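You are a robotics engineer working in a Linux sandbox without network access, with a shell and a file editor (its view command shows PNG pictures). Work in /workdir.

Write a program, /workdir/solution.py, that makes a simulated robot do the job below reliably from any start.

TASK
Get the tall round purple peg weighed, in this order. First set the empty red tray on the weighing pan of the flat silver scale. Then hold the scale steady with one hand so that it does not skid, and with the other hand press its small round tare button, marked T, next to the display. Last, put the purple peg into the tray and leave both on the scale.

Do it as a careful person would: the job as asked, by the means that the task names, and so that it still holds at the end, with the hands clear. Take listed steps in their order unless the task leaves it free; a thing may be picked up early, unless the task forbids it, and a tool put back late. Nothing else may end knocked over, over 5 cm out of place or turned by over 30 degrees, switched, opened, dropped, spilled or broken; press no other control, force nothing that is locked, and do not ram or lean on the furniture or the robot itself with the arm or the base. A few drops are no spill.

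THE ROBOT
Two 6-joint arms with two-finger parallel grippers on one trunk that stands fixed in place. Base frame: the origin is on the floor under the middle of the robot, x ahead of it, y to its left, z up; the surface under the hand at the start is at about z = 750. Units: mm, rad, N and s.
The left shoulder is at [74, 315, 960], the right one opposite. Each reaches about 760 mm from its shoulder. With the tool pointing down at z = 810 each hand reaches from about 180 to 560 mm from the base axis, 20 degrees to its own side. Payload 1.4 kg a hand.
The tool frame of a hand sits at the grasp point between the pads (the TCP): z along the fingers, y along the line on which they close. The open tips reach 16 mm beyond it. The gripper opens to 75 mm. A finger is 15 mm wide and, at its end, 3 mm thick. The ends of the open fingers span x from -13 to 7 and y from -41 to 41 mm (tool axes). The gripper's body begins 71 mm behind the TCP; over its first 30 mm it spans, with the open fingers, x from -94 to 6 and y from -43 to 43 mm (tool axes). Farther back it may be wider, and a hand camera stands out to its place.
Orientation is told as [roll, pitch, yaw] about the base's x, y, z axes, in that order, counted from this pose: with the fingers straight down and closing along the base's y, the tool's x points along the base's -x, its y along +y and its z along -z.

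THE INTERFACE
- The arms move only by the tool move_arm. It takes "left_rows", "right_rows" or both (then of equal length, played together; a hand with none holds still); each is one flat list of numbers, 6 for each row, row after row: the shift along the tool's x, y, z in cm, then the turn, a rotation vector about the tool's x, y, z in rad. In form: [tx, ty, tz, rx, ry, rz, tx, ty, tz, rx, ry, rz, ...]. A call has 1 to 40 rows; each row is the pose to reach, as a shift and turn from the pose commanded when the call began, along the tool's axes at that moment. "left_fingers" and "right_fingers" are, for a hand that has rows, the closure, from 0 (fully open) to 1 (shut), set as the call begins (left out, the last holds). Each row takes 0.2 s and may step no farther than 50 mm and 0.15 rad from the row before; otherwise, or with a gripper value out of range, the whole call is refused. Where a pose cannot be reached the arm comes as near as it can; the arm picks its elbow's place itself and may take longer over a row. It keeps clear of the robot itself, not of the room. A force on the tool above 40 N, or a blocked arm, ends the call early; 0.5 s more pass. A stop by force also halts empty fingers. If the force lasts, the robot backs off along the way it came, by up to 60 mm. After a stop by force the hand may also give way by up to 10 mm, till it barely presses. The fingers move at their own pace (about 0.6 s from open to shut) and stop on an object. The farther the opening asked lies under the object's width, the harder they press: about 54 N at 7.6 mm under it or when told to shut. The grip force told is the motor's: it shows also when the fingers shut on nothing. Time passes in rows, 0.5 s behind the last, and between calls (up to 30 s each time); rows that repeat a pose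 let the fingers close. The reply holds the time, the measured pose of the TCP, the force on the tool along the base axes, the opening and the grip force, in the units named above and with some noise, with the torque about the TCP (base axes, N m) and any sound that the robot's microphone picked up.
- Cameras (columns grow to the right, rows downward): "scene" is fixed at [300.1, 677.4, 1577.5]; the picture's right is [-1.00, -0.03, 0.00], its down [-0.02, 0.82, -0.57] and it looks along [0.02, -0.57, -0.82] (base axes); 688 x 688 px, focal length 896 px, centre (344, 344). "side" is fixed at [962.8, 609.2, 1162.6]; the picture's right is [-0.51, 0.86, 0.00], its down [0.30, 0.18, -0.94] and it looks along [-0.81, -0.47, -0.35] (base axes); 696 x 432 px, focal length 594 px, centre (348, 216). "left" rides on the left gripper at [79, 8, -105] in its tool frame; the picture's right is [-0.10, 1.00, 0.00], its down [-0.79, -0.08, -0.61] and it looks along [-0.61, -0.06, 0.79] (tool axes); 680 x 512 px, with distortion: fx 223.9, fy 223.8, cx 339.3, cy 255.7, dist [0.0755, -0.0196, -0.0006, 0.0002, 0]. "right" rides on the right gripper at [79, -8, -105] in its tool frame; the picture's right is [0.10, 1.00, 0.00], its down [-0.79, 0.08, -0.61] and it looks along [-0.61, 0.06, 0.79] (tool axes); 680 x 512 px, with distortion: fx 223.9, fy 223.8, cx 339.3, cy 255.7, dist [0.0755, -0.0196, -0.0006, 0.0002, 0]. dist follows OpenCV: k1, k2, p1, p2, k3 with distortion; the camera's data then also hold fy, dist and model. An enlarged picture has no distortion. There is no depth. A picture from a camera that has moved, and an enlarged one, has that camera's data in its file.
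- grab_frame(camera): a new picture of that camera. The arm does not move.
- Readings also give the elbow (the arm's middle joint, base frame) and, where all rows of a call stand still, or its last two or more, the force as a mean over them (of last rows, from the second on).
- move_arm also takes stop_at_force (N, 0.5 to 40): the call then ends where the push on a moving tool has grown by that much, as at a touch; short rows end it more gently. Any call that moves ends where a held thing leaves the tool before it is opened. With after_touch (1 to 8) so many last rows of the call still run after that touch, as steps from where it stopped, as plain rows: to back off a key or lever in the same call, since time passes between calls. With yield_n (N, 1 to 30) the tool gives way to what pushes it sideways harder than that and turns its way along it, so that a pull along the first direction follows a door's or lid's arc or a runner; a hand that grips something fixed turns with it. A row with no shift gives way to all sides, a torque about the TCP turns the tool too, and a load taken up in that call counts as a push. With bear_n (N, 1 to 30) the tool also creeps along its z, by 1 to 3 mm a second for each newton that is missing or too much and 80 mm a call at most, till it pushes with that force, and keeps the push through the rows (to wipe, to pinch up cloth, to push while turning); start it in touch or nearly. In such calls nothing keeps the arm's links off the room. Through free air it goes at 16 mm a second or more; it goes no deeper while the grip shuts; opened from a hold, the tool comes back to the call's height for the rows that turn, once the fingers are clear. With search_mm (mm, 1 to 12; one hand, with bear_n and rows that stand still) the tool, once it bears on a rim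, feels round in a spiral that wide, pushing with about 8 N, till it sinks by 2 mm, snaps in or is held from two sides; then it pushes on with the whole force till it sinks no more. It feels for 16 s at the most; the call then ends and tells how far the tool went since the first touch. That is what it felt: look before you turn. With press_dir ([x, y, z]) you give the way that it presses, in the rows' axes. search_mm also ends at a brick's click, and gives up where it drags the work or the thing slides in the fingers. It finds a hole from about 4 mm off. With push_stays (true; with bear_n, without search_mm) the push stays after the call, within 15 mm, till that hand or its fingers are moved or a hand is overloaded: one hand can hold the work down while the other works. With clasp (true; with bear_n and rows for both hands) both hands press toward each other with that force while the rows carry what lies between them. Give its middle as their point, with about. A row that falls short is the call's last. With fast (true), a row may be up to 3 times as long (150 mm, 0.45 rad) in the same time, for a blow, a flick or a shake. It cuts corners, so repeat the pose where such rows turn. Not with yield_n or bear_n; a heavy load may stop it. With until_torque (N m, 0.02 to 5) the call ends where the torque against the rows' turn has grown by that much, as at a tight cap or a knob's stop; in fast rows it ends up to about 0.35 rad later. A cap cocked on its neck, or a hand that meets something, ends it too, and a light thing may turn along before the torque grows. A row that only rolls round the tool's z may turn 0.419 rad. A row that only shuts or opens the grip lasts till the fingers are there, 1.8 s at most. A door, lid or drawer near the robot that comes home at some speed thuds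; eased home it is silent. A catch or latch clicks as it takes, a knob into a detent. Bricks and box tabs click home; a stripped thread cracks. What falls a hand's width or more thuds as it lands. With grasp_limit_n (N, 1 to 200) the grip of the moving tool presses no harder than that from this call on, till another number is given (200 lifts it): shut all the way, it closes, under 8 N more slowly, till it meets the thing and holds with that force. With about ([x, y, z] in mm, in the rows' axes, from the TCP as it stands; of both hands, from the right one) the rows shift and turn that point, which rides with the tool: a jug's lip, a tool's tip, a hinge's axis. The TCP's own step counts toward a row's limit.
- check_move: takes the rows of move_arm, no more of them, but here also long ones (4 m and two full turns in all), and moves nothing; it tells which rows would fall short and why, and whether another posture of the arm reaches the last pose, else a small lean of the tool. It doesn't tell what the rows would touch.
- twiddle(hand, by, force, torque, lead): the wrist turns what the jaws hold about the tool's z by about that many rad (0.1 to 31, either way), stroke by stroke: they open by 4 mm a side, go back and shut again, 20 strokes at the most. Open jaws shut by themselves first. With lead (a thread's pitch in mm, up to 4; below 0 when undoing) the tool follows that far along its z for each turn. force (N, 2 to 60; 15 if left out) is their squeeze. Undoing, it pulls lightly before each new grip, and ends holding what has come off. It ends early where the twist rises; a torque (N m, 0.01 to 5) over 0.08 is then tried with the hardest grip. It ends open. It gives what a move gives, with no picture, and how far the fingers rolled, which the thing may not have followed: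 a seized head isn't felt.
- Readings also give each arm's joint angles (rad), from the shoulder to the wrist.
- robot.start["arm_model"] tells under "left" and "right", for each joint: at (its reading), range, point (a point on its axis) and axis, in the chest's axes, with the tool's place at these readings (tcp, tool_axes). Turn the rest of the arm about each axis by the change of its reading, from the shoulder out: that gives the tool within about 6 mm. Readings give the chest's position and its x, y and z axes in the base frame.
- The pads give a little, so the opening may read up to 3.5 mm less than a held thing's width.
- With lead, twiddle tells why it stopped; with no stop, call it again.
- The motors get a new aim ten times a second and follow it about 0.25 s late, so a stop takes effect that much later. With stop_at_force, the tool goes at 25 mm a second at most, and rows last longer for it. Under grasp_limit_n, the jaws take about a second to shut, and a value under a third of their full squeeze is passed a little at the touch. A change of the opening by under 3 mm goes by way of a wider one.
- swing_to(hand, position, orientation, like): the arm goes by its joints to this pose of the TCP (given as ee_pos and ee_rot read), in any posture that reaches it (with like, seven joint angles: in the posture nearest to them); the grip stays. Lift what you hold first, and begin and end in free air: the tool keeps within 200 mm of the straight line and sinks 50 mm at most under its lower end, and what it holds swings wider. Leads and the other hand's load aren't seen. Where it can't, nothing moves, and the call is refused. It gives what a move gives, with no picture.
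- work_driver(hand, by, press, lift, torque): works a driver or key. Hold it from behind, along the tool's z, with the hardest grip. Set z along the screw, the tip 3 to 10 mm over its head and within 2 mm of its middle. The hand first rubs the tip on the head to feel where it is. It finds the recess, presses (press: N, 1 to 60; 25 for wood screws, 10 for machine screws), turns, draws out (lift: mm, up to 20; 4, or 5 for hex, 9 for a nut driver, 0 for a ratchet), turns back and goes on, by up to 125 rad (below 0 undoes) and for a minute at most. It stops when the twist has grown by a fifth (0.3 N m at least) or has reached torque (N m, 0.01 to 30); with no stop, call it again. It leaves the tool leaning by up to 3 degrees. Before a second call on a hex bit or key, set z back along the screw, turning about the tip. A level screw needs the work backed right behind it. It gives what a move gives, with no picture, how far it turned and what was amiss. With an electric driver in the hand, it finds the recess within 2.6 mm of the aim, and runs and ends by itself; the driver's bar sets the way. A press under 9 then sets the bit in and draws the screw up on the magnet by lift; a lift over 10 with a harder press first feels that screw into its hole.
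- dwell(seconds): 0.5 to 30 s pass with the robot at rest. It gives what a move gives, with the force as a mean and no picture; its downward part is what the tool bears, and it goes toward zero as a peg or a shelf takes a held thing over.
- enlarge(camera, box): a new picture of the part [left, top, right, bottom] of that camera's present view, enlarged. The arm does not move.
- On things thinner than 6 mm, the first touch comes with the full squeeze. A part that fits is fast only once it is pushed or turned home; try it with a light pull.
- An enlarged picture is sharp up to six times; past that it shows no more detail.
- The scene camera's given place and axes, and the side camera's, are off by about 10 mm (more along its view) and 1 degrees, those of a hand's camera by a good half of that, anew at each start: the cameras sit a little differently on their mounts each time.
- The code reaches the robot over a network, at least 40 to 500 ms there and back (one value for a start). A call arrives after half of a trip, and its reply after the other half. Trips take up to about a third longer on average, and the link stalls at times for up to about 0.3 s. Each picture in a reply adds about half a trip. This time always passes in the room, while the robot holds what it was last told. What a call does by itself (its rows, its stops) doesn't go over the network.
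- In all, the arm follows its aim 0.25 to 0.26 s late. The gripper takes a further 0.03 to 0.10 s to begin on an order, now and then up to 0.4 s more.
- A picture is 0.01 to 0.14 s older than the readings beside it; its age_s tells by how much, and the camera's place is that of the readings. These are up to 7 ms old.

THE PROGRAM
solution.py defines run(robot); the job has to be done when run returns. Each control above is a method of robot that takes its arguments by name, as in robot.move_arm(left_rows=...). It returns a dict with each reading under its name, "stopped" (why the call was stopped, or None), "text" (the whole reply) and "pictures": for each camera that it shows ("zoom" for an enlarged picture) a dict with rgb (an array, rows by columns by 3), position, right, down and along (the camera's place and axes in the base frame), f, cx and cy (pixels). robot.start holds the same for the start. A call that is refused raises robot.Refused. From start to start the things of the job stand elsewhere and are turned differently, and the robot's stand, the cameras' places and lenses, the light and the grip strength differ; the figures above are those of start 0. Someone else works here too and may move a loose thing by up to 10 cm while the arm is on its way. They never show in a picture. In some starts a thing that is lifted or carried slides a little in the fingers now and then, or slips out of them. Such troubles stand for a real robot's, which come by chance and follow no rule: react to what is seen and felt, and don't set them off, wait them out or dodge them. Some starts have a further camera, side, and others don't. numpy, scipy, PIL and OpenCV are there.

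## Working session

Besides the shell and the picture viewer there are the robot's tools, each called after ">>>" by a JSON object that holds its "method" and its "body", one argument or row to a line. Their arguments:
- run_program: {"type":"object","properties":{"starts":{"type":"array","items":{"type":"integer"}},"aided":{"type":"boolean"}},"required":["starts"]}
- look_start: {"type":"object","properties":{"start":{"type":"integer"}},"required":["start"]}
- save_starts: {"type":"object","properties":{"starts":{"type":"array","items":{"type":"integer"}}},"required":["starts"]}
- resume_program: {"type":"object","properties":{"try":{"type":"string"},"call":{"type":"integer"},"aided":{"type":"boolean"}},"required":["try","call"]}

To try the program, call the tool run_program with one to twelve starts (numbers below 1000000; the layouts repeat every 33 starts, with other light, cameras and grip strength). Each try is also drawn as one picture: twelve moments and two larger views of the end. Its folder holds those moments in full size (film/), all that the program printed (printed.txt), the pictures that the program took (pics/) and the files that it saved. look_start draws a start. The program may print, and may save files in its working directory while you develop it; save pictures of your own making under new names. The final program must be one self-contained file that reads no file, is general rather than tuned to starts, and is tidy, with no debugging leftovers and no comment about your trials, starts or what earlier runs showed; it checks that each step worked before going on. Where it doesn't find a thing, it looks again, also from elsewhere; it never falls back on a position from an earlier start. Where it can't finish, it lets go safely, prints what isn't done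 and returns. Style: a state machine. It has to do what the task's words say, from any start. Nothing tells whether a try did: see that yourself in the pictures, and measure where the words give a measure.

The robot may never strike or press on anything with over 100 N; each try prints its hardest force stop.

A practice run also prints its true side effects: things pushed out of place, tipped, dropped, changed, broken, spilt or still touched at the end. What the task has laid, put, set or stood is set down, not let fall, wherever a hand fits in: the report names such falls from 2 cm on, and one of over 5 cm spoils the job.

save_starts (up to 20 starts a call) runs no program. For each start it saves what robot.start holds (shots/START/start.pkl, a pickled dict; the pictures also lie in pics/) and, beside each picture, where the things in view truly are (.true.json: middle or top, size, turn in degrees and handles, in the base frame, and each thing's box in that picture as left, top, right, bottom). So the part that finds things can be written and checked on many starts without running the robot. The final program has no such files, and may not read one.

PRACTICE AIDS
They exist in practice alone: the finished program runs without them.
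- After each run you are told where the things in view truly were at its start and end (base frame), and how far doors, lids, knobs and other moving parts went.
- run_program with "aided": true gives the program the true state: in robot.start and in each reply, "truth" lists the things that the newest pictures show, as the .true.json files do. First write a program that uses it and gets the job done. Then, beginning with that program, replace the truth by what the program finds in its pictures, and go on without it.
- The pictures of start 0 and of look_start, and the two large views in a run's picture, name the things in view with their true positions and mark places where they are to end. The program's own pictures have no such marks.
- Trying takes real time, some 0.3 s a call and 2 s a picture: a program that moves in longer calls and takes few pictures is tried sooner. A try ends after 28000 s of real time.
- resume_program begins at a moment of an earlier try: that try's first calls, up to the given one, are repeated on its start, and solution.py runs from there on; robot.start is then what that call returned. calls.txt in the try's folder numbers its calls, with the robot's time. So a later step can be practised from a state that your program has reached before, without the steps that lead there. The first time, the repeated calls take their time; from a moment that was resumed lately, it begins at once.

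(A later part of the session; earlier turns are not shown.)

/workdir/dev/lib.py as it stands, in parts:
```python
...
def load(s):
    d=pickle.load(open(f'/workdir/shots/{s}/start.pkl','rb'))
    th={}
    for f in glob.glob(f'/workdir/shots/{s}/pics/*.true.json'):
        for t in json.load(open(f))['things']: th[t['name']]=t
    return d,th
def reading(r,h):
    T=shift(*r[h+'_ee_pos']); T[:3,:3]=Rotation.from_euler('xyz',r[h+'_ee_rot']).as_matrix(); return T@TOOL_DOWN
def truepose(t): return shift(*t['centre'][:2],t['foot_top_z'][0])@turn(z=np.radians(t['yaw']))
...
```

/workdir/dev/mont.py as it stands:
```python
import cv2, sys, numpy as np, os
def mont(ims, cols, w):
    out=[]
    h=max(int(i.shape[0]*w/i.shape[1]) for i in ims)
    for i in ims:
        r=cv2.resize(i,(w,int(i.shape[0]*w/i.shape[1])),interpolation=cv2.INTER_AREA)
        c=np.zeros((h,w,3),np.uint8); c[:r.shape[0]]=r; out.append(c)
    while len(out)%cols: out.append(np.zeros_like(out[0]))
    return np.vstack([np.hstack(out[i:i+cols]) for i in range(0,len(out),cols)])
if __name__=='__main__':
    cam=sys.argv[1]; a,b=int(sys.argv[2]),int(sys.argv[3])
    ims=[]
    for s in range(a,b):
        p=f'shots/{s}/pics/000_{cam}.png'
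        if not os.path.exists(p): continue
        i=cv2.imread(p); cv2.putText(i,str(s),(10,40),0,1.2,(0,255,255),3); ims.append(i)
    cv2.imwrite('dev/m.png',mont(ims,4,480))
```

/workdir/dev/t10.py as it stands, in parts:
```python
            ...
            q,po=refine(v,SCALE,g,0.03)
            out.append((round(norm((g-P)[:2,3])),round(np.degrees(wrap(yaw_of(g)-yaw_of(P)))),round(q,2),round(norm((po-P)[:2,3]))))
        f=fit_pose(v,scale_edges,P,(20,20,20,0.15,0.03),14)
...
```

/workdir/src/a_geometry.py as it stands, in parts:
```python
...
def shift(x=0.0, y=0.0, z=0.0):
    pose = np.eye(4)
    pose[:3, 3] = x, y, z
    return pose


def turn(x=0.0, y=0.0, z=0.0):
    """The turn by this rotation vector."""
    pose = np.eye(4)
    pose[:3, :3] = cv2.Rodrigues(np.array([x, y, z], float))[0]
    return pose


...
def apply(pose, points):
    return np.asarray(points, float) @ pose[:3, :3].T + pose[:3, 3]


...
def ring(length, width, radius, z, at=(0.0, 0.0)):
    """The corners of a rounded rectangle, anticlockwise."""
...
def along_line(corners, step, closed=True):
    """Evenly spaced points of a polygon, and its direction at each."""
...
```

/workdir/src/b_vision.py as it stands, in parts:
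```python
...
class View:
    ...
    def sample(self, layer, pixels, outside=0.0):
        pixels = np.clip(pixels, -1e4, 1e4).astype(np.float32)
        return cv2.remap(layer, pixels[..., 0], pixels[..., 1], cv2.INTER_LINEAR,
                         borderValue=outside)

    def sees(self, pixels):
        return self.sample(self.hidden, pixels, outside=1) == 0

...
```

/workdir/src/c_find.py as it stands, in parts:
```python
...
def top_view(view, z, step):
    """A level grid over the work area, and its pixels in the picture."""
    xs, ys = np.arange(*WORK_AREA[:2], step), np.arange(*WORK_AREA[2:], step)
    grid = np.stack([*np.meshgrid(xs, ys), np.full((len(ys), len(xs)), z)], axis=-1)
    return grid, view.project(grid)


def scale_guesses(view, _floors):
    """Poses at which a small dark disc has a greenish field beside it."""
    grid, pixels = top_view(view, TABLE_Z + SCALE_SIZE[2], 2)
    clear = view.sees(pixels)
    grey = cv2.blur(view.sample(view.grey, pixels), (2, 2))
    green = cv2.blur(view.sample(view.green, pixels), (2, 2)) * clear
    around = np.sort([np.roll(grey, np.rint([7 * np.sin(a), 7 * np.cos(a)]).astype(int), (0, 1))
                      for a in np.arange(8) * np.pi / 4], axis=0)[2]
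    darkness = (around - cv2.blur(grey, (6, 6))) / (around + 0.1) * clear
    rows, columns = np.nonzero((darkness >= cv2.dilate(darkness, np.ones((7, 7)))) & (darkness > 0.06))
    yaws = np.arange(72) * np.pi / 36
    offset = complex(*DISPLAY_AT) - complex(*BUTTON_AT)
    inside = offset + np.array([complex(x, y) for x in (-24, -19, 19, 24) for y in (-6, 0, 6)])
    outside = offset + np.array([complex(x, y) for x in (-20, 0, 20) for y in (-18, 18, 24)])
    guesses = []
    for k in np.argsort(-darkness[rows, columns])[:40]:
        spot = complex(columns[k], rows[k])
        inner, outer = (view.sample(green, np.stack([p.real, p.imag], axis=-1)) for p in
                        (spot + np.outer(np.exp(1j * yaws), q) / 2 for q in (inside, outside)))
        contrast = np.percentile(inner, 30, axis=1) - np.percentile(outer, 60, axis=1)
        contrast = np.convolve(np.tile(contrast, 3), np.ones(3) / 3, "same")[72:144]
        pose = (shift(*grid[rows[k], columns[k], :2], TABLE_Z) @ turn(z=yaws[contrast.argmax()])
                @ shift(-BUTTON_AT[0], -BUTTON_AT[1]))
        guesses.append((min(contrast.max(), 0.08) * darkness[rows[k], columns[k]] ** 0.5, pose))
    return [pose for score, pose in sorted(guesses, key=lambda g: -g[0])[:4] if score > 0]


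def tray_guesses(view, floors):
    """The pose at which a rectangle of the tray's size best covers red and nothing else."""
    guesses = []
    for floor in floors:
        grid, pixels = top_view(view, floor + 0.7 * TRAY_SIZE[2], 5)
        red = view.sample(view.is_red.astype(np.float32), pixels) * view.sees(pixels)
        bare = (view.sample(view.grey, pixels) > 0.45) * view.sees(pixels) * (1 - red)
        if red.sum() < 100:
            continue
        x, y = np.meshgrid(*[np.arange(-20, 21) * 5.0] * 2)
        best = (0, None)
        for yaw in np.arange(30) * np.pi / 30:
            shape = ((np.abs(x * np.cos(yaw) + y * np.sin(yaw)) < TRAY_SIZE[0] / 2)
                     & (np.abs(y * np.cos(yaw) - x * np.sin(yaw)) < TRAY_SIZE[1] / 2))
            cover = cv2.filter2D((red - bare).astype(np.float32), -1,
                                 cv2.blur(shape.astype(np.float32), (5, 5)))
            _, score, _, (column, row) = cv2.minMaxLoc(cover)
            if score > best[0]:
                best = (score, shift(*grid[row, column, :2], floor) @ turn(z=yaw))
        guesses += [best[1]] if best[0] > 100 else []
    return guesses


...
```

View /workdir/dev/m.png

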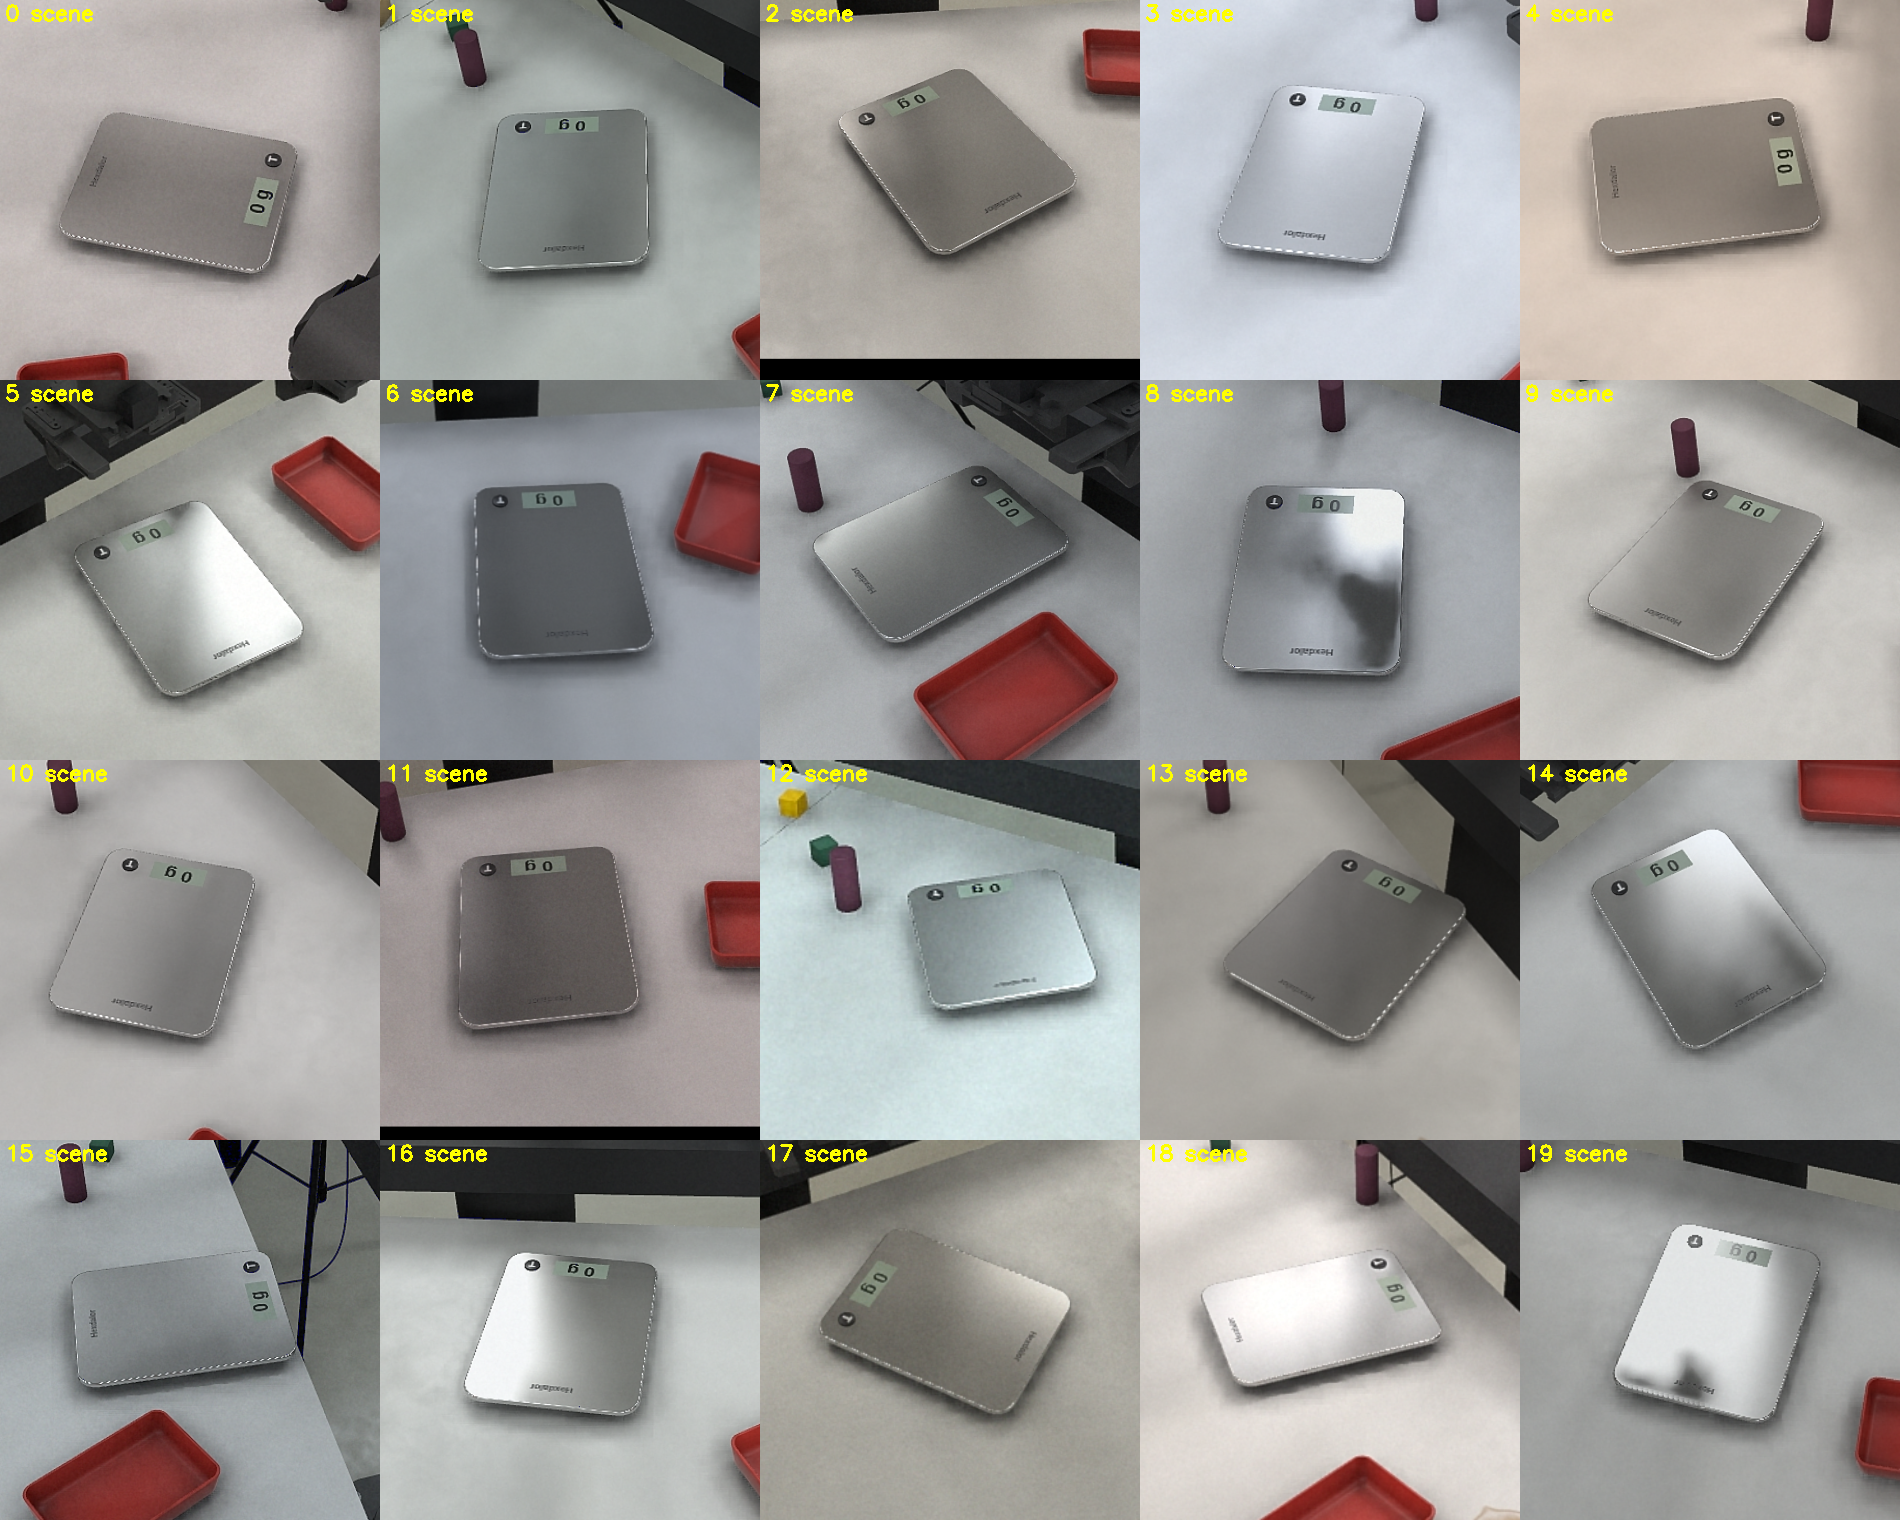

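```bash
cd /workdir/dev; python3 - <<'EOF'
import re
p='/workdir/src/c_find.py'; s=open(p).read()
old=s[s.index('def scale_guesses'):s.index('def tray_guesses')]
new='''def scale_guesses(view, _floors):
    """Poses at which a small dark disc has a pale green field beside it, both on plain grey."""
    grid, pixels = top_view(view, TABLE_Z + SCALE_SIZE[2], 2)
    clear = view.sees(pixels)
    grey = cv2.blur(view.sample(view.grey, pixels), (2, 2))
    green = cv2.blur(view.sample(view.green, pixels), (2, 2)) * clear
    around = np.sort([np.roll(grey, np.rint([7 * np.sin(a), 7 * np.cos(a)]).astype(int), (0, 1))
                      for a in np.arange(8) * np.pi / 4], axis=0)[2]
    darkness = (around - cv2.blur(grey, (6, 6))) / (around + 0.1) * clear * (np.abs(green) < 0.1)
    rows, columns = np.nonzero((darkness >= cv2.dilate(darkness, np.ones((7, 7)))) & (darkness > 0.06))
    yaws = np.arange(72) * np.pi / 36
    offset = complex(*DISPLAY_AT) - complex(*BUTTON_AT)
    inside = offset + np.array([complex(x, y) for x in (-24, -19, 19, 24) for y in (-6, 0, 6)])
    outside = offset + np.array([complex(x, y) for x in (-20, 0, 20) for y in (-18, 18, 26)]
                                + [-38, 38])
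    guesses = []
    for k in np.argsort(-darkness[rows, columns])[:120]:
        spot = complex(columns[k], rows[k])
        inner, outer = (view.sample(green, np.stack([p.real, p.imag], axis=-1)) for p in
                        (spot + np.outer(np.exp(1j * yaws), q) / 2 for q in (inside, outside)))
        field = np.percentile(inner, 30, axis=1)
        low, high = np.percentile(outer, [15, 75], axis=1)
        contrast = (np.minimum(field - high, 0.06) - (high - low) / 2
                    - np.maximum(np.abs(high) - 0.04, 0) - np.maximum(field - 0.2, 0))
        contrast = np.convolve(np.tile(contrast, 3), np.ones(3) / 3, "same")[72:144]
        pose = (shift(*grid[rows[k], columns[k], :2], TABLE_Z) @ turn(z=yaws[contrast.argmax()])
                @ shift(-BUTTON_AT[0], -BUTTON_AT[1]))
        guesses.append((contrast.max() * darkness[rows[k], columns[k]] ** 0.5, pose))
    return [pose for score, pose in sorted(guesses, key=lambda g: -g[0])[:4] if score > 0]


'''
open(p,'w').write(s.replace(old,new))
EOF
sed -i 's/round(q,2),round(norm((po/float(round(q,2)),round(norm((po/' t10.py; python3 t10.py 0 40 scene,right | cut -c1-190
```

```text
0 scene 0.87 [(21, 1, 1.08, 11), (562, 96, 0.0, 561), (545, 86, 0.27, 542)] [0.98 1.   1.  ] [1. 1. 1.]
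0 right 0.57 [(13, 6, 1.05, 17), (396, 151, 0.0, 408), (611, -144, 0.57, 606), (365, 151, 0.0, 363)] [0.93 0.98 1.  ] [0.8 1.  1. ]
1 scene 0.83 [(9, 2, 1.06, 19), (479, 157, 0.0, 483), (322, -43, 0.38, 319), (480, 132, 0.52, 477)] [0.95 1.   1.  ] [1.   0.98 1.  ]
1 right 0.56 [(7, 2, 1.07, 5), (166, -158, 0.0, 170), (328, 77, 0.0, 336)] [0.95 1.   1.  ] [0.88 1.   1.  ]
2 scene 1.03 [(57, 9, 1.08, 14)] [0.36 0.02 0.03] [1. 1. 1.]
2 right 0.5 [(6, -6, 1.03, 3), (553, 149, 0.0, 550), (213, -21, 0.0, 216)] [0.83 1.   1.  ] [0.58 1.   1.  ]
3 scene 0.8 [(23, 0, 1.07, 2), (516, -40, 0.0, 521), (394, -40, 0.0, 387), (623, 140, 0.0, 619)] [0.95 1.   1.  ] [1. 1. 1.]
3 right 0.47 [(8, 0, 1.08, 8), (437, 0, 0.0, 456), (450, -10, 0.0, 463), (687, 90, 0.6, 666)] [0.99 1.   1.  ] [0.64 1.   1.  ]
4 scene 0.76 [(19, -4, 1.08, 10), (559, 126, 0.0, 565)] [0.99 1.   1.  ] [1. 1. 1.]
4 right 0.59 [(7, -4, 1.05, 7), (685, -49, 0.0, 684), (717, -54, 0.0, 714)] [0.9 1.  1. ] [0.85 1.   1.  ]
5 scene 0.81 [(34, 5, 1.06, 10), (142, -165, 0.0, 163), (344, -175, 0.0, 341), (242, -165, 0.0, 254)] [0.24 0.   0.2 ] [1. 1. 1.]
5 right 0.64 [(29, -5, 1.04, 26), (637, -130, 0.0, 635), (581, 50, 0.0, 589), (624, -140, 0.0, 657)] [0.4  0.59 0.2 ] [0.89 1.   1.  ]
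6 scene 0.91 [(6, 12, 0.98, 14), (27, -13, 0.94, 19), (9, -3, 1.06, 18), (33, -8, 1.0, 17)] [0.52 0.57 0.3 ] [1. 1. 1.]
6 right 0.52 [(8, 2, 1.05, 6), (427, 177, 0.0, 425), (680, -108, 0.41, 672), (400, 147, 0.0, 374)] [0.99 0.95 1.  ] [0.84 1.   1.  ]
7 scene 1.09 [(17, 11, 1.0, 7), (249, 6, 0.0, 258), (266, -4, 0.0, 274), (349, 176, 0.0, 337)] [0.64 0.59 0.33] [1. 1. 1.]
7 right 0.69 [(13, 1, 1.03, 14), (540, 46, 0.0, 549)] [0.83 1.   1.  ] [0.96 1.   1.  ]
8 scene 0.91 [(17, 3, 1.0, 19)] [0.81 0.95 1.  ] [1. 1. 1.]
8 right 0.46 [(15, 3, 1.04, 12), (529, -147, 0.25, 545), (522, -127, 0.0, 525)] [0.86 1.   1.  ] [0.74 1.   1.  ]
9 scene 0.93 [(14, 2, 1.05, 3), (594, -38, 0.43, 576), (563, -28, 0.5, 560), (575, 137, 0.0, 575)] [0.89 1.   1.  ] [1. 1. 1.]
9 right 0.49 [(12, -3, 1.0, 9), (491, 22, 0.0, 495), (483, 27, 0.0, 493), (721, -123, 0.0, 703)] [0.61 1.   0.93] [0.77 1.   1.  ]
10 scene 0.82 [(36, 1, 1.05, 40), (571, -84, 0.0, 550), (183, -124, 0.0, 186)] [0.33 0.27 0.53] [1. 1. 1.]
10 right 0.55 [(17, -4, 1.02, 14), (409, 136, 0.0, 410), (399, 136, 0.0, 396), (65, -39, 0.0, 61)] [0.83 1.   1.  ] [0.82 1.   1.  ]
11 scene 1.06 [(32, 10, 1.07, 29), (60, -15, 0.0, 40), (31, 0, 1.06, 29), (38, 5, 1.06, 29)] [0.45 0.14 0.3 ] [1. 1. 1.]
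11 right 0.54 [(15, -5, 1.04, 12), (674, -90, 0.0, 677)] [0.89 1.   1.  ] [0.79 0.93 1.  ]
12 scene 0.56 [(56, 5, 1.01, 53), (181, -55, 0.0, 172)] [0.39 0.2  0.  ] [1. 1. 1.]
12 right 0.62 [(7, 0, 1.08, 10), (48, -25, 0.0, 41), (549, 175, 0.0, 550), (330, -5, 0.0, 331)] [0.99 1.   1.  ] [0.91 1.   1.  ]
13 scene 0.79 [(25, 3, 1.08, 22), (40, -112, 0.0, 42)] [1. 1. 1.] [1. 1. 1.]
13 right 0.63 [(4, -7, 1.07, 4), (574, 23, 0.0, 560)] [0.95 1.   1.  ] [0.82 1.   1.  ]
14 scene 0.9 [(21, 3, 1.06, 14), (554, -82, 0.3, 553), (706, 98, 0.0, 711), (683, -167, 0.0, 676)] [0.93 1.   1.  ] [1. 1. 1.]
14 right 0.59 [(15, -7, 0.96, 8), (483, -167, 0.0, 481), (201, -167, 0.0, 200)] [0.67 1.   0.93] [0.85 1.   1.  ]
15 scene 0.92 [(13, 0, 0.99, 14), (133, -65, 0.0, 133), (477, 5, 0.57, 478)] [0.94 0.82 1.  ] [1. 1. 1.]
15 right 0.6 [(18, 0, 1.06, 18), (57, -15, 0.0, 64), (341, 50, 0.0, 341), (569, -145, 0.43, 582)] [0.52 0.   0.3 ] [0.83 1.   1.  ]
16 scene 0.86 [(10, 1, 1.05, 8), (90, 6, 0.0, 90)] [0.89 1.   1.  ] [1.   0.98 1.  ]
16 right 0.62 [(8, -4, 1.07, 6)] [0.96 1.   1.  ] [0.85 1.   1.  ]
17 scene 0.75 [(12, 5, 1.06, 6), (199, -20, 0.51, 211)] [0.94 1.   1.  ] [1. 1. 1.]
17 right 0.58 [(24, 5, 1.07, 21)] [0.45 0.62 0.9 ] [0.88 1.   1.  ]
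18 scene 0.7 [(10, 5, 1.06, 16), (457, -165, 0.0, 455), (441, -5, 0.35, 427), (540, -175, 0.0, 552)] [0.93 1.   1.  ] [1. 1. 1.]
18 right 0.68 [(11, 5, 1.05, 14), (166, -155, 0.0, 167), (792, -25, 0.0, 791), (698, -25, 0.0, 697)] [0.55 0.55 0.2 ] [0.89 1.   1.  ]
19 scene 0.74 [(13, 0, 0.98, 16), (572, 170, 0.0, 575), (483, 5, 0.0, 475), (708, 170, 0.0, 712)] [0.97 0.79 1.  ] [1. 1. 1.]
19 right 0.6 [(6, -5, 1.08, 14), (602, -155, 0.53, 617), (615, -145, 0.0, 607)] [0.56 0.61 0.2 ] [0.85 1.   1.  ]
20 scene 0.82 [(127, 17, 0.0, 127), (266, 22, 0.0, 282), (427, -153, 0.0, 427), (379, 17, 0.0, 399)] [0.64 0.27 0.33] [1. 1. 1.]
20 right 0.65 [(25, -3, 1.04, 20), (177, -153, 0.0, 178), (151, -53, 0.0, 158), (530, 72, 0.0, 540)] [0.54 0.55 0.1 ] [0.93 1.   1.  ]
21 scene 0.76 [(32, -10, 0.97, 12), (450, 15, 0.0, 457), (227, 15, 0.0, 221), (324, 175, 0.0, 325)] [0.85 0.8  1.  ] [1. 1. 1.]
21 right 0.66 [(14, -5, 1.03, 20), (666, 55, 0.46, 660), (678, 75, 0.54, 676), (483, 55, 0.0, 523)] [0.43 0.52 0.13] [0.93 1.   1.  ]
22 scene 0.7 [(49, -13, 0.56, 36), (40, -13, 0.55, 28), (18, 2, 0.88, 17), (162, 87, 0.0, 172)] [0.71 0.59 0.47] [1. 1. 1.]
22 right 0.68 [(15, -3, 1.04, 13), (779, -18, 0.37, 776), (741, -18, 0.0, 744), (753, 147, 0.0, 752)] [0.88 1.   1.  ] [0.92 1.   1.  ]
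23 scene 0.94 [(19, -2, 1.04, 16), (387, -117, 0.0, 386), (403, 138, 0.0, 411)] [0.86 1.   1.  ] [1. 1. 1.]
23 right 0.54 [(14, -2, 1.07, 16), (711, -82, 0.0, 710), (660, -87, 0.0, 651), (612, -82, 0.0, 607)] [0.73 0.23 0.07] [0.84 1.   1.  ]
24 scene 0.71 [(47, -4, 1.08, 30), (547, 91, 0.0, 559), (42, 6, 1.08, 30), (481, 76, 0.32, 487)] [0.59 0.   0.  ] [1. 1. 1.]
24 right 0.55 [(28, -9, 0.96, 24), (679, 76, 0.0, 682), (683, 76, 0.0, 690), (516, -99, 0.0, 510)] [0.58 0.55 0.3 ] [0.85 1.   1.  ]
25 scene 0.97 [(21, 1, 1.06, 15), (179, -54, 0.0, 187), (567, 11, 0.0, 569), (32, -29, 0.0, 31)] [0.94 1.   1.  ] [1. 1. 1.]
25 right 0.6 [(8, 1, 1.06, 12), (142, 16, 0.0, 144)] [0.93 1.   1.  ] [0.83 1.   1.  ]
26 scene 0.67 [(14, 4, 1.06, 22), (421, 34, 0.3, 426), (468, -41, 0.23, 460), (408, 44, 0.0, 409)] [0.67 0.51 0.37] [1.   0.95 1.  ]
26 right 0.54 [(25, -6, 1.04, 25), (395, 54, 0.0, 406), (189, -161, 0.0, 186), (66, -31, 0.39, 62)] [0.45 0.62 0.2 ] [0.86 1.   1.  ]
27 scene 0.98 [(16, 10, 1.06, 10), (23, -10, 1.06, 11), (31, -10, 1.03, 13), (16, 0, 1.06, 10)] [0.93 1.   1.  ] [1. 1. 1.]
27 right 0.63 [(7, 0, 1.05, 5), (592, -140, 0.0, 599), (518, 55, 0.0, 530), (563, 35, 0.0, 545)] [0.9 1.  1. ] [0.88 1.   1.  ]
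28 scene 0.79 [] [0.88 0.8  0.9 ] [1. 1. 1.]
28 right 0.73 [(16, -5, 1.05, 10), (262, 175, 0.0, 258), (286, 175, 0.0, 285), (770, 115, 0.41, 769)] [0.92 1.   1.  ] [0.97 1.   1.  ]
29 scene 0.71 [(30, 10, 1.07, 18), (84, -90, 0.0, 59)] [0.96 1.   1.  ] [1. 1. 1.]
29 right 0.52 [(13, 0, 1.03, 11), (43, -25, 0.36, 47), (443, -60, 0.0, 435), (182, -155, 0.0, 174)] [0.53 0.98 1.  ] [0.78 0.82 1.  ]
30 scene 0.78 [(20, -2, 1.06, 20), (550, -97, 0.0, 555)] [0.76 0.16 0.17] [1. 1. 1.]
30 right 0.48 [(12, -2, 1.07, 14), (183, -152, 0.0, 183), (190, 33, 0.0, 186), (388, 108, 0.0, 376)] [0.96 1.   1.  ] [0.93 1.   1.  ]
31 scene 0.83 [(32, 7, 1.07, 33), (150, -28, 0.0, 150), (316, 162, 0.0, 323), (227, -28, 0.0, 225)] [0.95 1.   1.  ] [1. 1. 1.]
31 right 0.53 [(7, -3, 1.02, 8), (447, 7, 0.0, 462), (461, -3, 0.0, 469)] [0.81 1.   1.  ] [0.88 1.   1.  ]
32 scene 0.68 [(13, -3, 1.01, 14), (528, 12, 0.0, 517), (183, -153, 0.0, 183), (139, 92, 0.0, 145)] [0.78 1.   1.  ] [1. 1. 1.]
32 right 0.6 [(14, 2, 1.02, 15), (449, -173, 0.35, 453), (514, 27, 0.0, 517), (186, -153, 0.0, 188)] [0.56 0.64 0.17] [0.89 1.   1.  ]
33 scene 0.91 [(24, 1, 0.64, 25), (596, -54, 0.0, 597), (361, 151, 0.0, 364), (313, -24, 0.0, 311)] [0.93 0.   1.  ] [1. 1. 1.]
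33 right 0.58 [(7, 1, 1.01, 13), (423, 156, 0.0, 425), (393, 156, 0.0, 406), (446, -29, 0.0, 445)] [0.78 1.   1.  ] [0.81 1.   1.  ]
34 scene 0.89 [(29, 7, 1.06, 23), (655, 122, 0.0, 656), (370, 92, 0.0, 375), (472, -113, 0.36, 466)] [0.46 0.5  0.23] [1. 1. 1.]
34 right 0.57 [(4, 2, 1.08, 3), (508, 167, 0.42, 499), (170, -153, 0.0, 169), (462, 102, 0.0, 470)] [0.99 1.   1.  ] [0.86 1.   1.  ]
35 scene 0.79 [(8, 9, 1.08, 18)] [0.61 0.64 0.33] [1. 1. 1.]
35 right 0.53 [(1, -1, 1.0, 3), (513, 14, 0.0, 515), (521, 9, 0.0, 517), (444, 149, 0.0, 448)] [0.76 1.   1.  ] [0.84 1.   1.  ]
36 scene 0.86 [(21, 5, 1.06, 12), (457, -40, 0.0, 460), (568, 135, 0.0, 564), (552, 125, 0.0, 542)] [0.93 1.   1.  ] [1. 1. 1.]
36 right 0.51 [(10, 0, 1.07, 9), (424, 5, 0.0, 443), (443, -10, 0.0, 458), (574, 160, 0.0, 573)] [0.95 1.   1.  ] [0.67 1.   1.  ]
37 scene 0.76 [(21, 6, 1.07, 12), (607, -54, 0.48, 606), (173, 101, 0.0, 164), (166, 106, 0.0, 170)] [0.95 1.   1.  ] [1. 1. 1.]
37 right 0.57 [(9, 1, 1.07, 8)] [0.97 1.   1.  ] [0.84 1.   1.  ]
38 scene 1.1 [(29, -10, 1.03, 20), (22, 10, 0.99, 19), (29, -15, 1.03, 20), (150, -160, 0.0, 169)] [0.86 1.   1.  ] [1. 1. 1.]
38 right 0.62 [(29, -5, 1.07, 23), (70, -30, 0.0, 63), (636, -135, 0.0, 646), (624, 140, 0.53, 629)] [0.44 0.59 0.17] [0.86 1.   1.  ]
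39 scene 0.72 [(32, 2, 1.08, 28), (530, 162, 0.41, 534)] [0.62 0.18 0.33] [1. 1. 1.]
39 right 0.55 [(6, 2, 1.05, 4), (415, 177, 0.0, 416), (400, 177, 0.0, 401), (304, -23, 0.0, 297)] [0.93 0.98 1.  ] [0.82 1.   1.  ]
```

```bash
cd /workdir/dev; cat > t11.py <<'EOF'
from lib import *
d,th=load(0)
m=d['arm_model']['right']
for k,v in m.items(): print(k,np.array(v).round(3).tolist() if not isinstance(v,str) else v)
print([k for k in d if k not in('pictures','arm_model')])
T=shift(*m['tcp']); T[:3,:3]=np.array(m['tool_axes']).T
print(T, reading(d,'right'))
print('points in tool',apply(inv(T),m['point'])); print('axes in tool',np.array(m['axis'])@T[:3,:3])
def poly(t):
    s=t['size']; return apply(truepose(t),along_line(ring(s[0],s[1],1,0),5)[0])[:,:2]
from scipy.spatial.distance import cdist
for s in range(33):
    d,th=load(s); out=[]
    for n in('sorting tray','thick peg','bench scale'):
        L=sorted((round(cdist(poly(th[n]),poly(t)).min()),k[:10],round(t['foot_top_z'][1]-750)) for k,t in th.items() if k!=n and 'size' in t and 'foot_top_z' in t and t['foot_top_z'][0]>740 and 'button' not in k and 'pan' not in k and 'display' not in k)
        out.append(L[:2])
    print(s,out)
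EOF
python3 t11.py; ls ../runs/004_start0 ../runs/004_start0/film
```

```text
at [0.778, 0.31, 0.0, 1.508, 1.322, 1.575, 0.774]
range [[-2.583, 3.019], [-1.536, 2.059], [0.0, 0.0], [0.035, 3.054], [-1.536, 1.536], [0.035, 3.107], [-2.059, 2.059]]
point [[60.0, -300.0, -40.9], [74.2, -285.9, 0.0], [74.2, -285.9, 0.0], [131.6, -229.4, 251.4], [311.2, -52.4, 249.6], [339.4, -24.6, 175.7], [311.4, -52.4, 140.3]]
axis [[0.0, 0.0, 1.0], [-0.702, 0.712, 0.0], [0.0, 0.0, 0.0], [-0.702, 0.712, 0.0], [-0.702, 0.712, 0.0], [-0.712, -0.702, -0.001], [0.003, -0.002, -1.0]]
../runs/004_start0:
calls.txt
film
film.png
log.pkl
pics
printed.txt
solution.py

../runs/004_start0/film:
00_0s.png
01_6s.png
02_18s.png
03_25s.png
04_30s.png
05_36s.png
06_44s.png
07_50s.png
08_56s.png
09_63s.png
10_73s.png
11_73s.pngTraceback (most recent call last):
  File "/workdir/dev/t11.py", line 4, in <module>
    for k,v in m.items(): print(k,np.array(v).round(3).tolist() if not isinstance(v,str) else v)
                                  ~~~~~~~~~~~~~~~~~^^^
numpy._core._exceptions._UFuncOutputCastingError: Cannot cast ufunc 'multiply' output from dtype('float64') to dtype('bool') with casting rule 'same_kind'
```

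```bash
cd /workdir/dev; sed -i 's/^for k,v in m.items.*/print({k:v for k,v in m.items() if k not in ("at","range","point","axis")})/' t11.py; python3 t11.py
```

```text
{'slides': [False, False, False, False, False, False, False], 'tcp': [267.8, -52.8, 9.2], 'tool_axes': [[-1.0, -0.0043, -0.0034], [-0.0043, 1.0, -0.0019], [0.0034, -0.0019, -1.0]]}
['stopped', 'text', 'time', 'left_ee_pos', 'left_ee_rot', 'left_force', 'left_moment', 'left_grip_width', 'left_grasp_force', 'left_joint angles', 'left_elbow', 'right_ee_pos', 'right_ee_rot', 'right_force', 'right_moment', 'right_grip_width', 'right_grasp_force', 'right_joint angles', 'right_elbow', 'chest position', 'chest axes']
[[ -1.   -0.    0.  267.8]
 [ -0.    1.   -0.  -52.8]
 [ -0.   -0.   -1.    9.2]
 [  0.    0.    0.    1. ]] [[ -1.   -0.    0.  267.7]
 [ -0.    1.   -0.  -52.9]
 [ -0.   -0.   -1.  969.1]
 [  0.    0.    0.    1. ]]
points in tool [[ 209.03 -246.21   49.86]
 [ 194.63 -232.25    8.98]
 [ 194.63 -232.25    8.98]
 [ 136.13 -176.48 -242.33]
 [ -44.22   -0.25 -240.25]
 [ -72.28   27.57 -166.31]
 [ -44.05   -0.04 -130.95]]
axes in tool [[-0.   -0.   -1.  ]
 [ 0.7   0.72 -0.  ]
 [ 0.    0.    0.  ]
 [ 0.7   0.72 -0.  ]
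 [ 0.7   0.72 -0.  ]
 [ 0.72 -0.7   0.  ]
 [ 0.   -0.    1.  ]]
0 [[(116, 'bench scal', 18), (183, 'small spra', 225)], [(100, 'cube', 25), (227, 'bench scal', 18)], [(116, 'sorting tr', 28), (227, 'thick peg', 70)]]
1 [[(116, 'bench scal', 18), (311, 'kitchen ti', 34)], [(78, 'bench scal', 18), (160, 'plain wood', 35)], [(78, 'thick peg', 70), (116, 'sorting tr', 28)]]
2 [[(93, 'bench scal', 18), (382, 'thick peg', 70)], [(109, 'bench scal', 18), (152, 'cube', 25)], [(93, 'sorting tr', 28), (109, 'thick peg', 70)]]
3 [[(163, 'bench scal', 18), (432, 'thick peg', 70)], [(141, 'bench scal', 18), (208, 'cube', 25)], [(141, 'thick peg', 70), (163, 'sorting tr', 28)]]
4 [[(150, 'bench scal', 18), (312, 'kitchen ti', 34)], [(96, 'bench scal', 18), (257, 'plain wood', 35)], [(96, 'thick peg', 70), (150, 'sorting tr', 28)]]
5 [[(87, 'bench scal', 18), (414, 'thick peg', 70)], [(154, 'bench scal', 18), (188, 'cube', 25)], [(87, 'sorting tr', 28), (154, 'thick peg', 70)]]
6 [[(40, 'bench scal', 18), (432, 'thick peg', 70)], [(162, 'plain wood', 35), (176, 'cube', 60)], [(40, 'sorting tr', 28), (222, 'thick peg', 70)]]
7 [[(56, 'bench scal', 18), (280, 'thick peg', 70)], [(54, 'bench scal', 18), (220, 'cube', 25)], [(54, 'thick peg', 70), (56, 'sorting tr', 28)]]
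8 [[(66, 'bench scal', 18), (382, 'thick peg', 70)], [(94, 'bench scal', 18), (270, 'cube', 25)], [(66, 'sorting tr', 28), (94, 'thick peg', 70)]]
9 [[(145, 'bench scal', 18), (349, 'thick peg', 70)], [(19, 'bench scal', 18), (241, 'cube', 25)], [(19, 'thick peg', 70), (145, 'sorting tr', 28)]]
10 [[(95, 'bench scal', 18), (269, 'small spra', 225)], [(87, 'bench scal', 18), (212, 'plain wood', 35)], [(87, 'thick peg', 70), (95, 'sorting tr', 28)]]
11 [[(75, 'bench scal', 18), (343, 'small spra', 225)], [(90, 'bench scal', 18), (303, 'plain wood', 35)], [(75, 'sorting tr', 28), (90, 'thick peg', 70)]]
12 [[(100, 'bench scal', 18), (352, 'kitchen ti', 34)], [(49, 'bench scal', 18), (152, 'plain wood', 35)], [(49, 'thick peg', 70), (100, 'sorting tr', 28)]]
13 [[(119, 'bench scal', 18), (282, 'kitchen ti', 34)], [(151, 'bench scal', 18), (264, 'cube', 25)], [(119, 'sorting tr', 28), (151, 'thick peg', 70)]]
14 [[(87, 'bench scal', 18), (447, 'thick peg', 70)], [(178, 'cube', 25), (189, 'bench scal', 18)], [(87, 'sorting tr', 28), (189, 'thick peg', 70)]]
15 [[(48, 'bench scal', 18), (370, 'thick peg', 70)], [(147, 'bench scal', 18), (155, 'plain wood', 35)], [(48, 'sorting tr', 28), (147, 'thick peg', 70)]]
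16 [[(86, 'bench scal', 18), (409, 'thick peg', 70)], [(142, 'bench scal', 18), (256, 'cube', 60)], [(86, 'sorting tr', 28), (142, 'thick peg', 70)]]
17 [[(102, 'bench scal', 18), (221, 'kitchen ti', 34)], [(107, 'cube', 25), (185, 'bench scal', 18)], [(102, 'sorting tr', 28), (185, 'thick peg', 70)]]
18 [[(136, 'bench scal', 18), (259, 'small spra', 225)], [(108, 'bench scal', 18), (266, 'cube', 25)], [(108, 'thick peg', 70), (136, 'sorting tr', 28)]]
19 [[(79, 'bench scal', 18), (275, 'small spra', 225)], [(194, 'bench scal', 18), (218, 'plain wood', 35)], [(79, 'sorting tr', 28), (194, 'thick peg', 70)]]
20 [[(116, 'bench scal', 18), (407, 'thick peg', 70)], [(83, 'cube', 25), (111, 'bench scal', 18)], [(111, 'thick peg', 70), (116, 'sorting tr', 28)]]
21 [[(96, 'bench scal', 18), (382, 'thick peg', 70)], [(113, 'bench scal', 18), (133, 'cube', 25)], [(96, 'sorting tr', 28), (113, 'thick peg', 70)]]
22 [[(104, 'bench scal', 18), (335, 'thick peg', 70)], [(61, 'bench scal', 18), (230, 'plain wood', 35)], [(61, 'thick peg', 70), (104, 'sorting tr', 28)]]
23 [[(54, 'bench scal', 18), (424, 'thick peg', 70)], [(123, 'bench scal', 18), (146, 'plain wood', 35)], [(54, 'sorting tr', 28), (123, 'thick peg', 70)]]
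24 [[(171, 'bench scal', 18), (188, 'small spra', 225)], [(34, 'bench scal', 18), (257, 'cube', 25)], [(34, 'thick peg', 70), (171, 'sorting tr', 28)]]
25 [[(86, 'bench scal', 18), (411, 'thick peg', 70)], [(73, 'bench scal', 18), (312, 'plain wood', 35)], [(73, 'thick peg', 70), (86, 'sorting tr', 28)]]
26 [[(193, 'bench scal', 18), (236, 'small spra', 225)], [(152, 'bench scal', 18), (202, 'cube', 60)], [(152, 'thick peg', 70), (193, 'sorting tr', 28)]]
27 [[(142, 'bench scal', 18), (233, 'measuring ', 100)], [(65, 'bench scal', 18), (164, 'cube', 25)], [(65, 'thick peg', 70), (142, 'sorting tr', 28)]]
28 [[(134, 'bench scal', 18), (274, 'small spra', 225)], [(70, 'bench scal', 18), (324, 'cube', 60)], [(70, 'thick peg', 70), (134, 'sorting tr', 28)]]
29 [[(93, 'bench scal', 18), (331, 'small spra', 225)], [(220, 'bench scal', 18), (239, 'plain wood', 35)], [(93, 'sorting tr', 28), (220, 'thick peg', 70)]]
30 [[(121, 'bench scal', 18), (286, 'kitchen ti', 34)], [(83, 'cube', 25), (131, 'bench scal', 18)], [(121, 'sorting tr', 28), (131, 'thick peg', 70)]]
31 [[(120, 'bench scal', 18), (296, 'small spra', 225)], [(86, 'bench scal', 18), (144, 'cube', 25)], [(86, 'thick peg', 70), (120, 'sorting tr', 28)]]
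32 [[(158, 'bench scal', 18), (218, 'kitchen ti', 34)], [(151, 'bench scal', 18), (197, 'plain wood', 35)], [(151, 'thick peg', 70), (158, 'sorting tr', 28)]]
```

View /workdir/runs/004_start0/film.png

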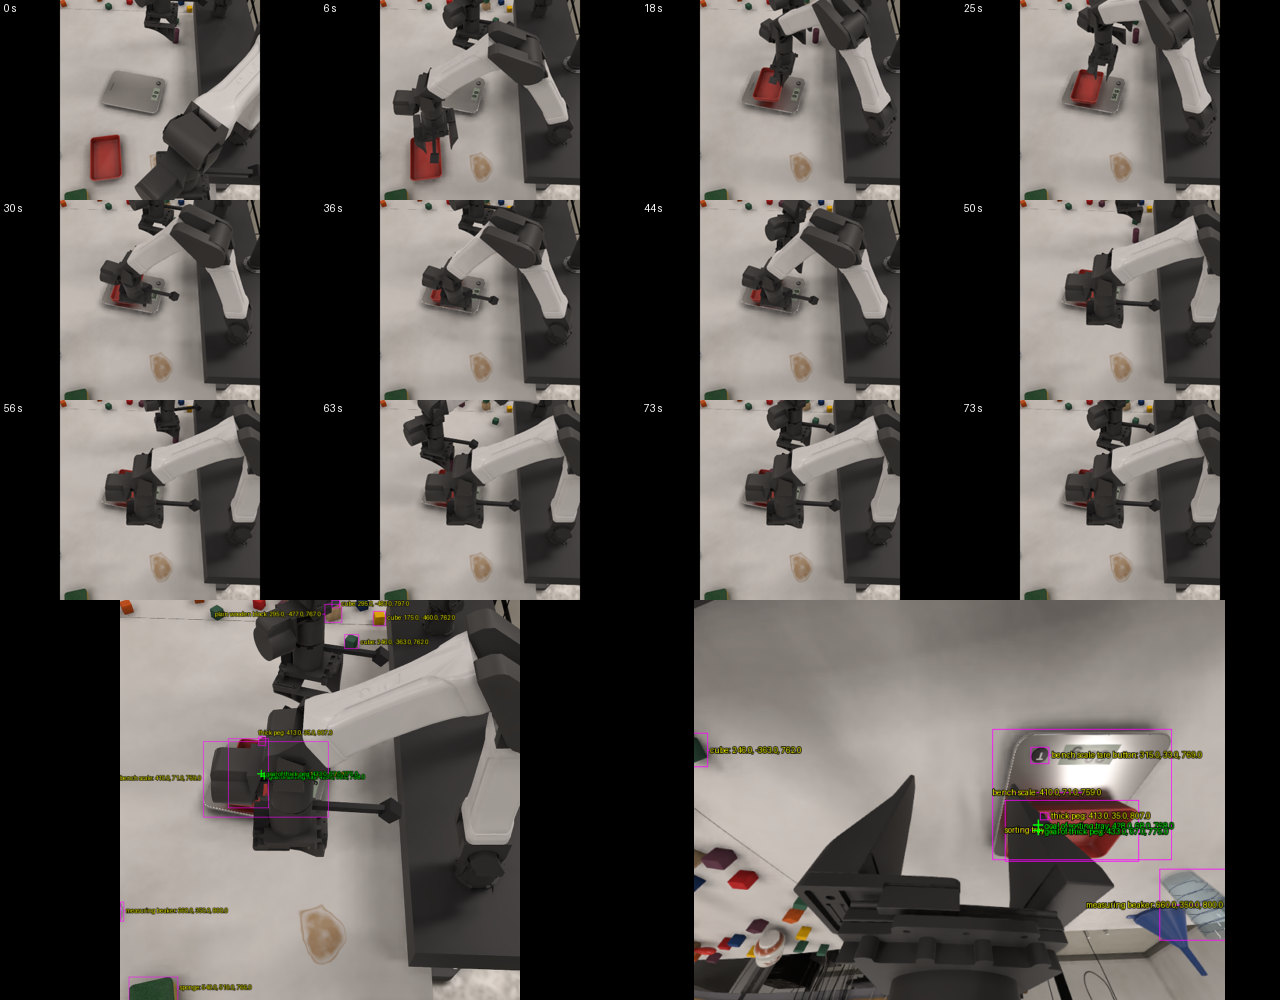

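```bash
cd /workdir; df -h . | tail -1; ls runs/004_start0/pics | head -5; head -c 1500 runs/004_start0/calls.txt; cd dev; cat > t12.py <<'EOF'
from lib import *
L=pickle.load(open('/workdir/runs/004_start0/log.pkl','rb'))
for i,e in enumerate(L): print(i,e[0],e[1],e[2],np.round(e[4][('left' if e[1]=='left' else 'right')+'_ee_pos']),{k:v for k,v in e[4].items() if 'heard' in k or 'still' in k or (k=='stopped' and v)})
EOF
python3 t12.py; grep -n -i -B1 -A3 "click\|still press" ../runs/004_start0/printed.txt | cut -c1-250 | head -40
```

```text
/dev/vda        252G  1.9G   80G   3% /
000_left.json
000_left.png
000_right.json
000_right.png
000_scene.json
1 1.3 s move_arm
2 1.5 s grab_frame
3 4.7 s move_arm
4 4.8 s grab_frame
5 6.2 s move_arm
6 6.4 s grab_frame
7 8.4 s move_arm
8 8.6 s grab_frame
9 10.8 s move_arm
10 10.9 s grab_frame
11 12.8 s move_arm
12 12.9 s grab_frame
13 13.2 s grab_frame
14 14.8 s move_arm
15 18.3 s move_arm
16 18.5 s grab_frame
17 18.7 s grab_frame
18 20.9 s move_arm
19 21.1 s grab_frame
20 21.4 s grab_frame
21 23.2 s move_arm
22 25.1 s move_arm
23 25.3 s grab_frame
24 28.9 s move_arm
25 29.1 s grab_frame
26 30.5 s move_arm
27 30.7 s grab_frame
28 32.2 s move_arm
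29 32.4 s grab_frame
30 35.2 s move_arm
31 35.4 s grab_frame
32 35.7 s check_move
33 37.4 s move_arm
34 37.6 s grab_frame
35 37.9 s enlarge
36 38.2 s grab_frame
37 38.5 s grab_frame
38 40.3 s move_arm
39 40.5 s enlarge
40 42.9 s move_arm
41 43.0 s enlarge
42 44.4 s move_arm
43 44.6 s enlarge
44 46.0 s move_arm
45 46.2 s enlarge
46 48.0 s move_arm
47 50.5 s move_arm
48 50.7 s grab_frame
49 51.9 s move_arm
50 52.0 s grab_frame
51 54.0 s move_arm
52 54.2 s grab_frame
53 56.2 s move_arm
54 56.4 s grab_frame
55 58.6 s move_arm
56 58.8 s grab_frame
57 63.0 s move_arm
58 63.1 s grab_frame
59 66.2 s move_arm
60 66.3 s grab_frame
61 68.3 s move_arm
62 70.0 s move_arm
63 70.2 s grab_frame
64 72.2 s move_arm
65 72.4 s grab_frame
66 72.7 s grab_frame
67 72.9 s grab_frame
0 r_scale right None [301. -22. 903.] {}
1 l_tray_hi left None [427. 343. 903.] {}
2 l_tray left None [432. 343. 832.] {}
3 l_tray_lo left None [433. 343. 777.] {}
4 l_tray_grip left None [442. 345. 779.] {}
5 l_tray_lift left None [425. 344. 810.] {}
6 l_tray_lift side None [302. -22. 903.] {}
7 l_over left None [378.  78. 818.] {}
8 over right None [ 288. -108.  898.] {}
9 l_set left None [388.  75. 799.] {}
10 set right None [ 288. -109.  898.] {}
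11 l_after left None [379.  81. 864.] {}
12 l_hold_hi left None [339. 146. 876.] {}
13 l_hold left None [343. 158. 815.] {}
14 l_hold_lo left None [343. 152. 789.] {}
15 l_held left None [342. 150. 784.] {'left_still pressing with': 8}
16 r_btn right None [312.  12. 830.] {'left_still pressing with': 8}
17 r_btn right [240, 100, 540, 325] [312.  12. 830.] {'left_still pressing with': 8}
18 r_btn side None [312.  12. 830.] {'left_still pressing with': 8}
19 r_btn scene None [312.  12. 830.] {'left_still pressing with': 8}
20 r_btn_lo right [240, 100, 540, 325] [314.  24. 794.] {'left_still pressing with': 8}
21 r_btn_in right [240, 100, 540, 325] [314.  27. 785.] {'left_still pressing with': 8, 'heard': 'click'}
22 r_btn_up right [240, 100, 540, 325] [310.  16. 828.] {'left_still pressing with': 8}
23 l_up right [240, 100, 540, 325] [310.  16. 828.] {}
24 r_peg_hi right None [ 250. -230.  906.] {}
25 r_peg right None [ 250. -229.  854.] {}
26 r_peg_lo right None [ 249. -229.  799.] {}
27 r_peg_grip right None [ 249. -230.  799.] {}
28 r_peg_lift right None [ 245. -233.  859.] {}
29 r_peg_over right None [413.  38. 866.] {}
30 r_peg_set right None [413.  40. 823.] {}
31 r_end right None [411.  37. 874.] {}
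32 r_end2 right None [293. -54. 864.] {}
33 end scene None [293. -54. 864.] {}
34 end side None [293. -54. 864.] {}
18-== right [314.  27. 792.] {} | [313.7, 24.4, 793.6] [0.297, 0.0, -0.188] F [-5.7, -4.2, 1.9] w 0.0 41.7 None []
19:== right still {'bear_n': 5} | [313.9, 26.6, 784.9] [0.291, 0.003, -0.189] F [-4.1, -5.9, 5.9] w 0.0 41.6 None ['heard: click']
20:== left now | [342.6, 150.2, 783.8] [-0.295, -0.007, -0.192] F [-0.6, 3.3, 9.4] w 0.0 38.8 None ['heard: click']
21-== up | [310.5, 15.6, 828.1] [0.291, 0.0, -0.188] F [0.5, 0.9, -2.4] w 0.0 41.7 None []
22-== left now | [342.5, 150.1, 783.8] [-0.295, -0.007, -0.192] F [-0.8, 4.1, 9.9] w 0.0 39.5 None []
23-== up | [342.0, 169.2, 840.4] [-0.292, 0.01, -0.192] F [1.7, -0.5, -1.6] w 0.0 38.7 None []
```

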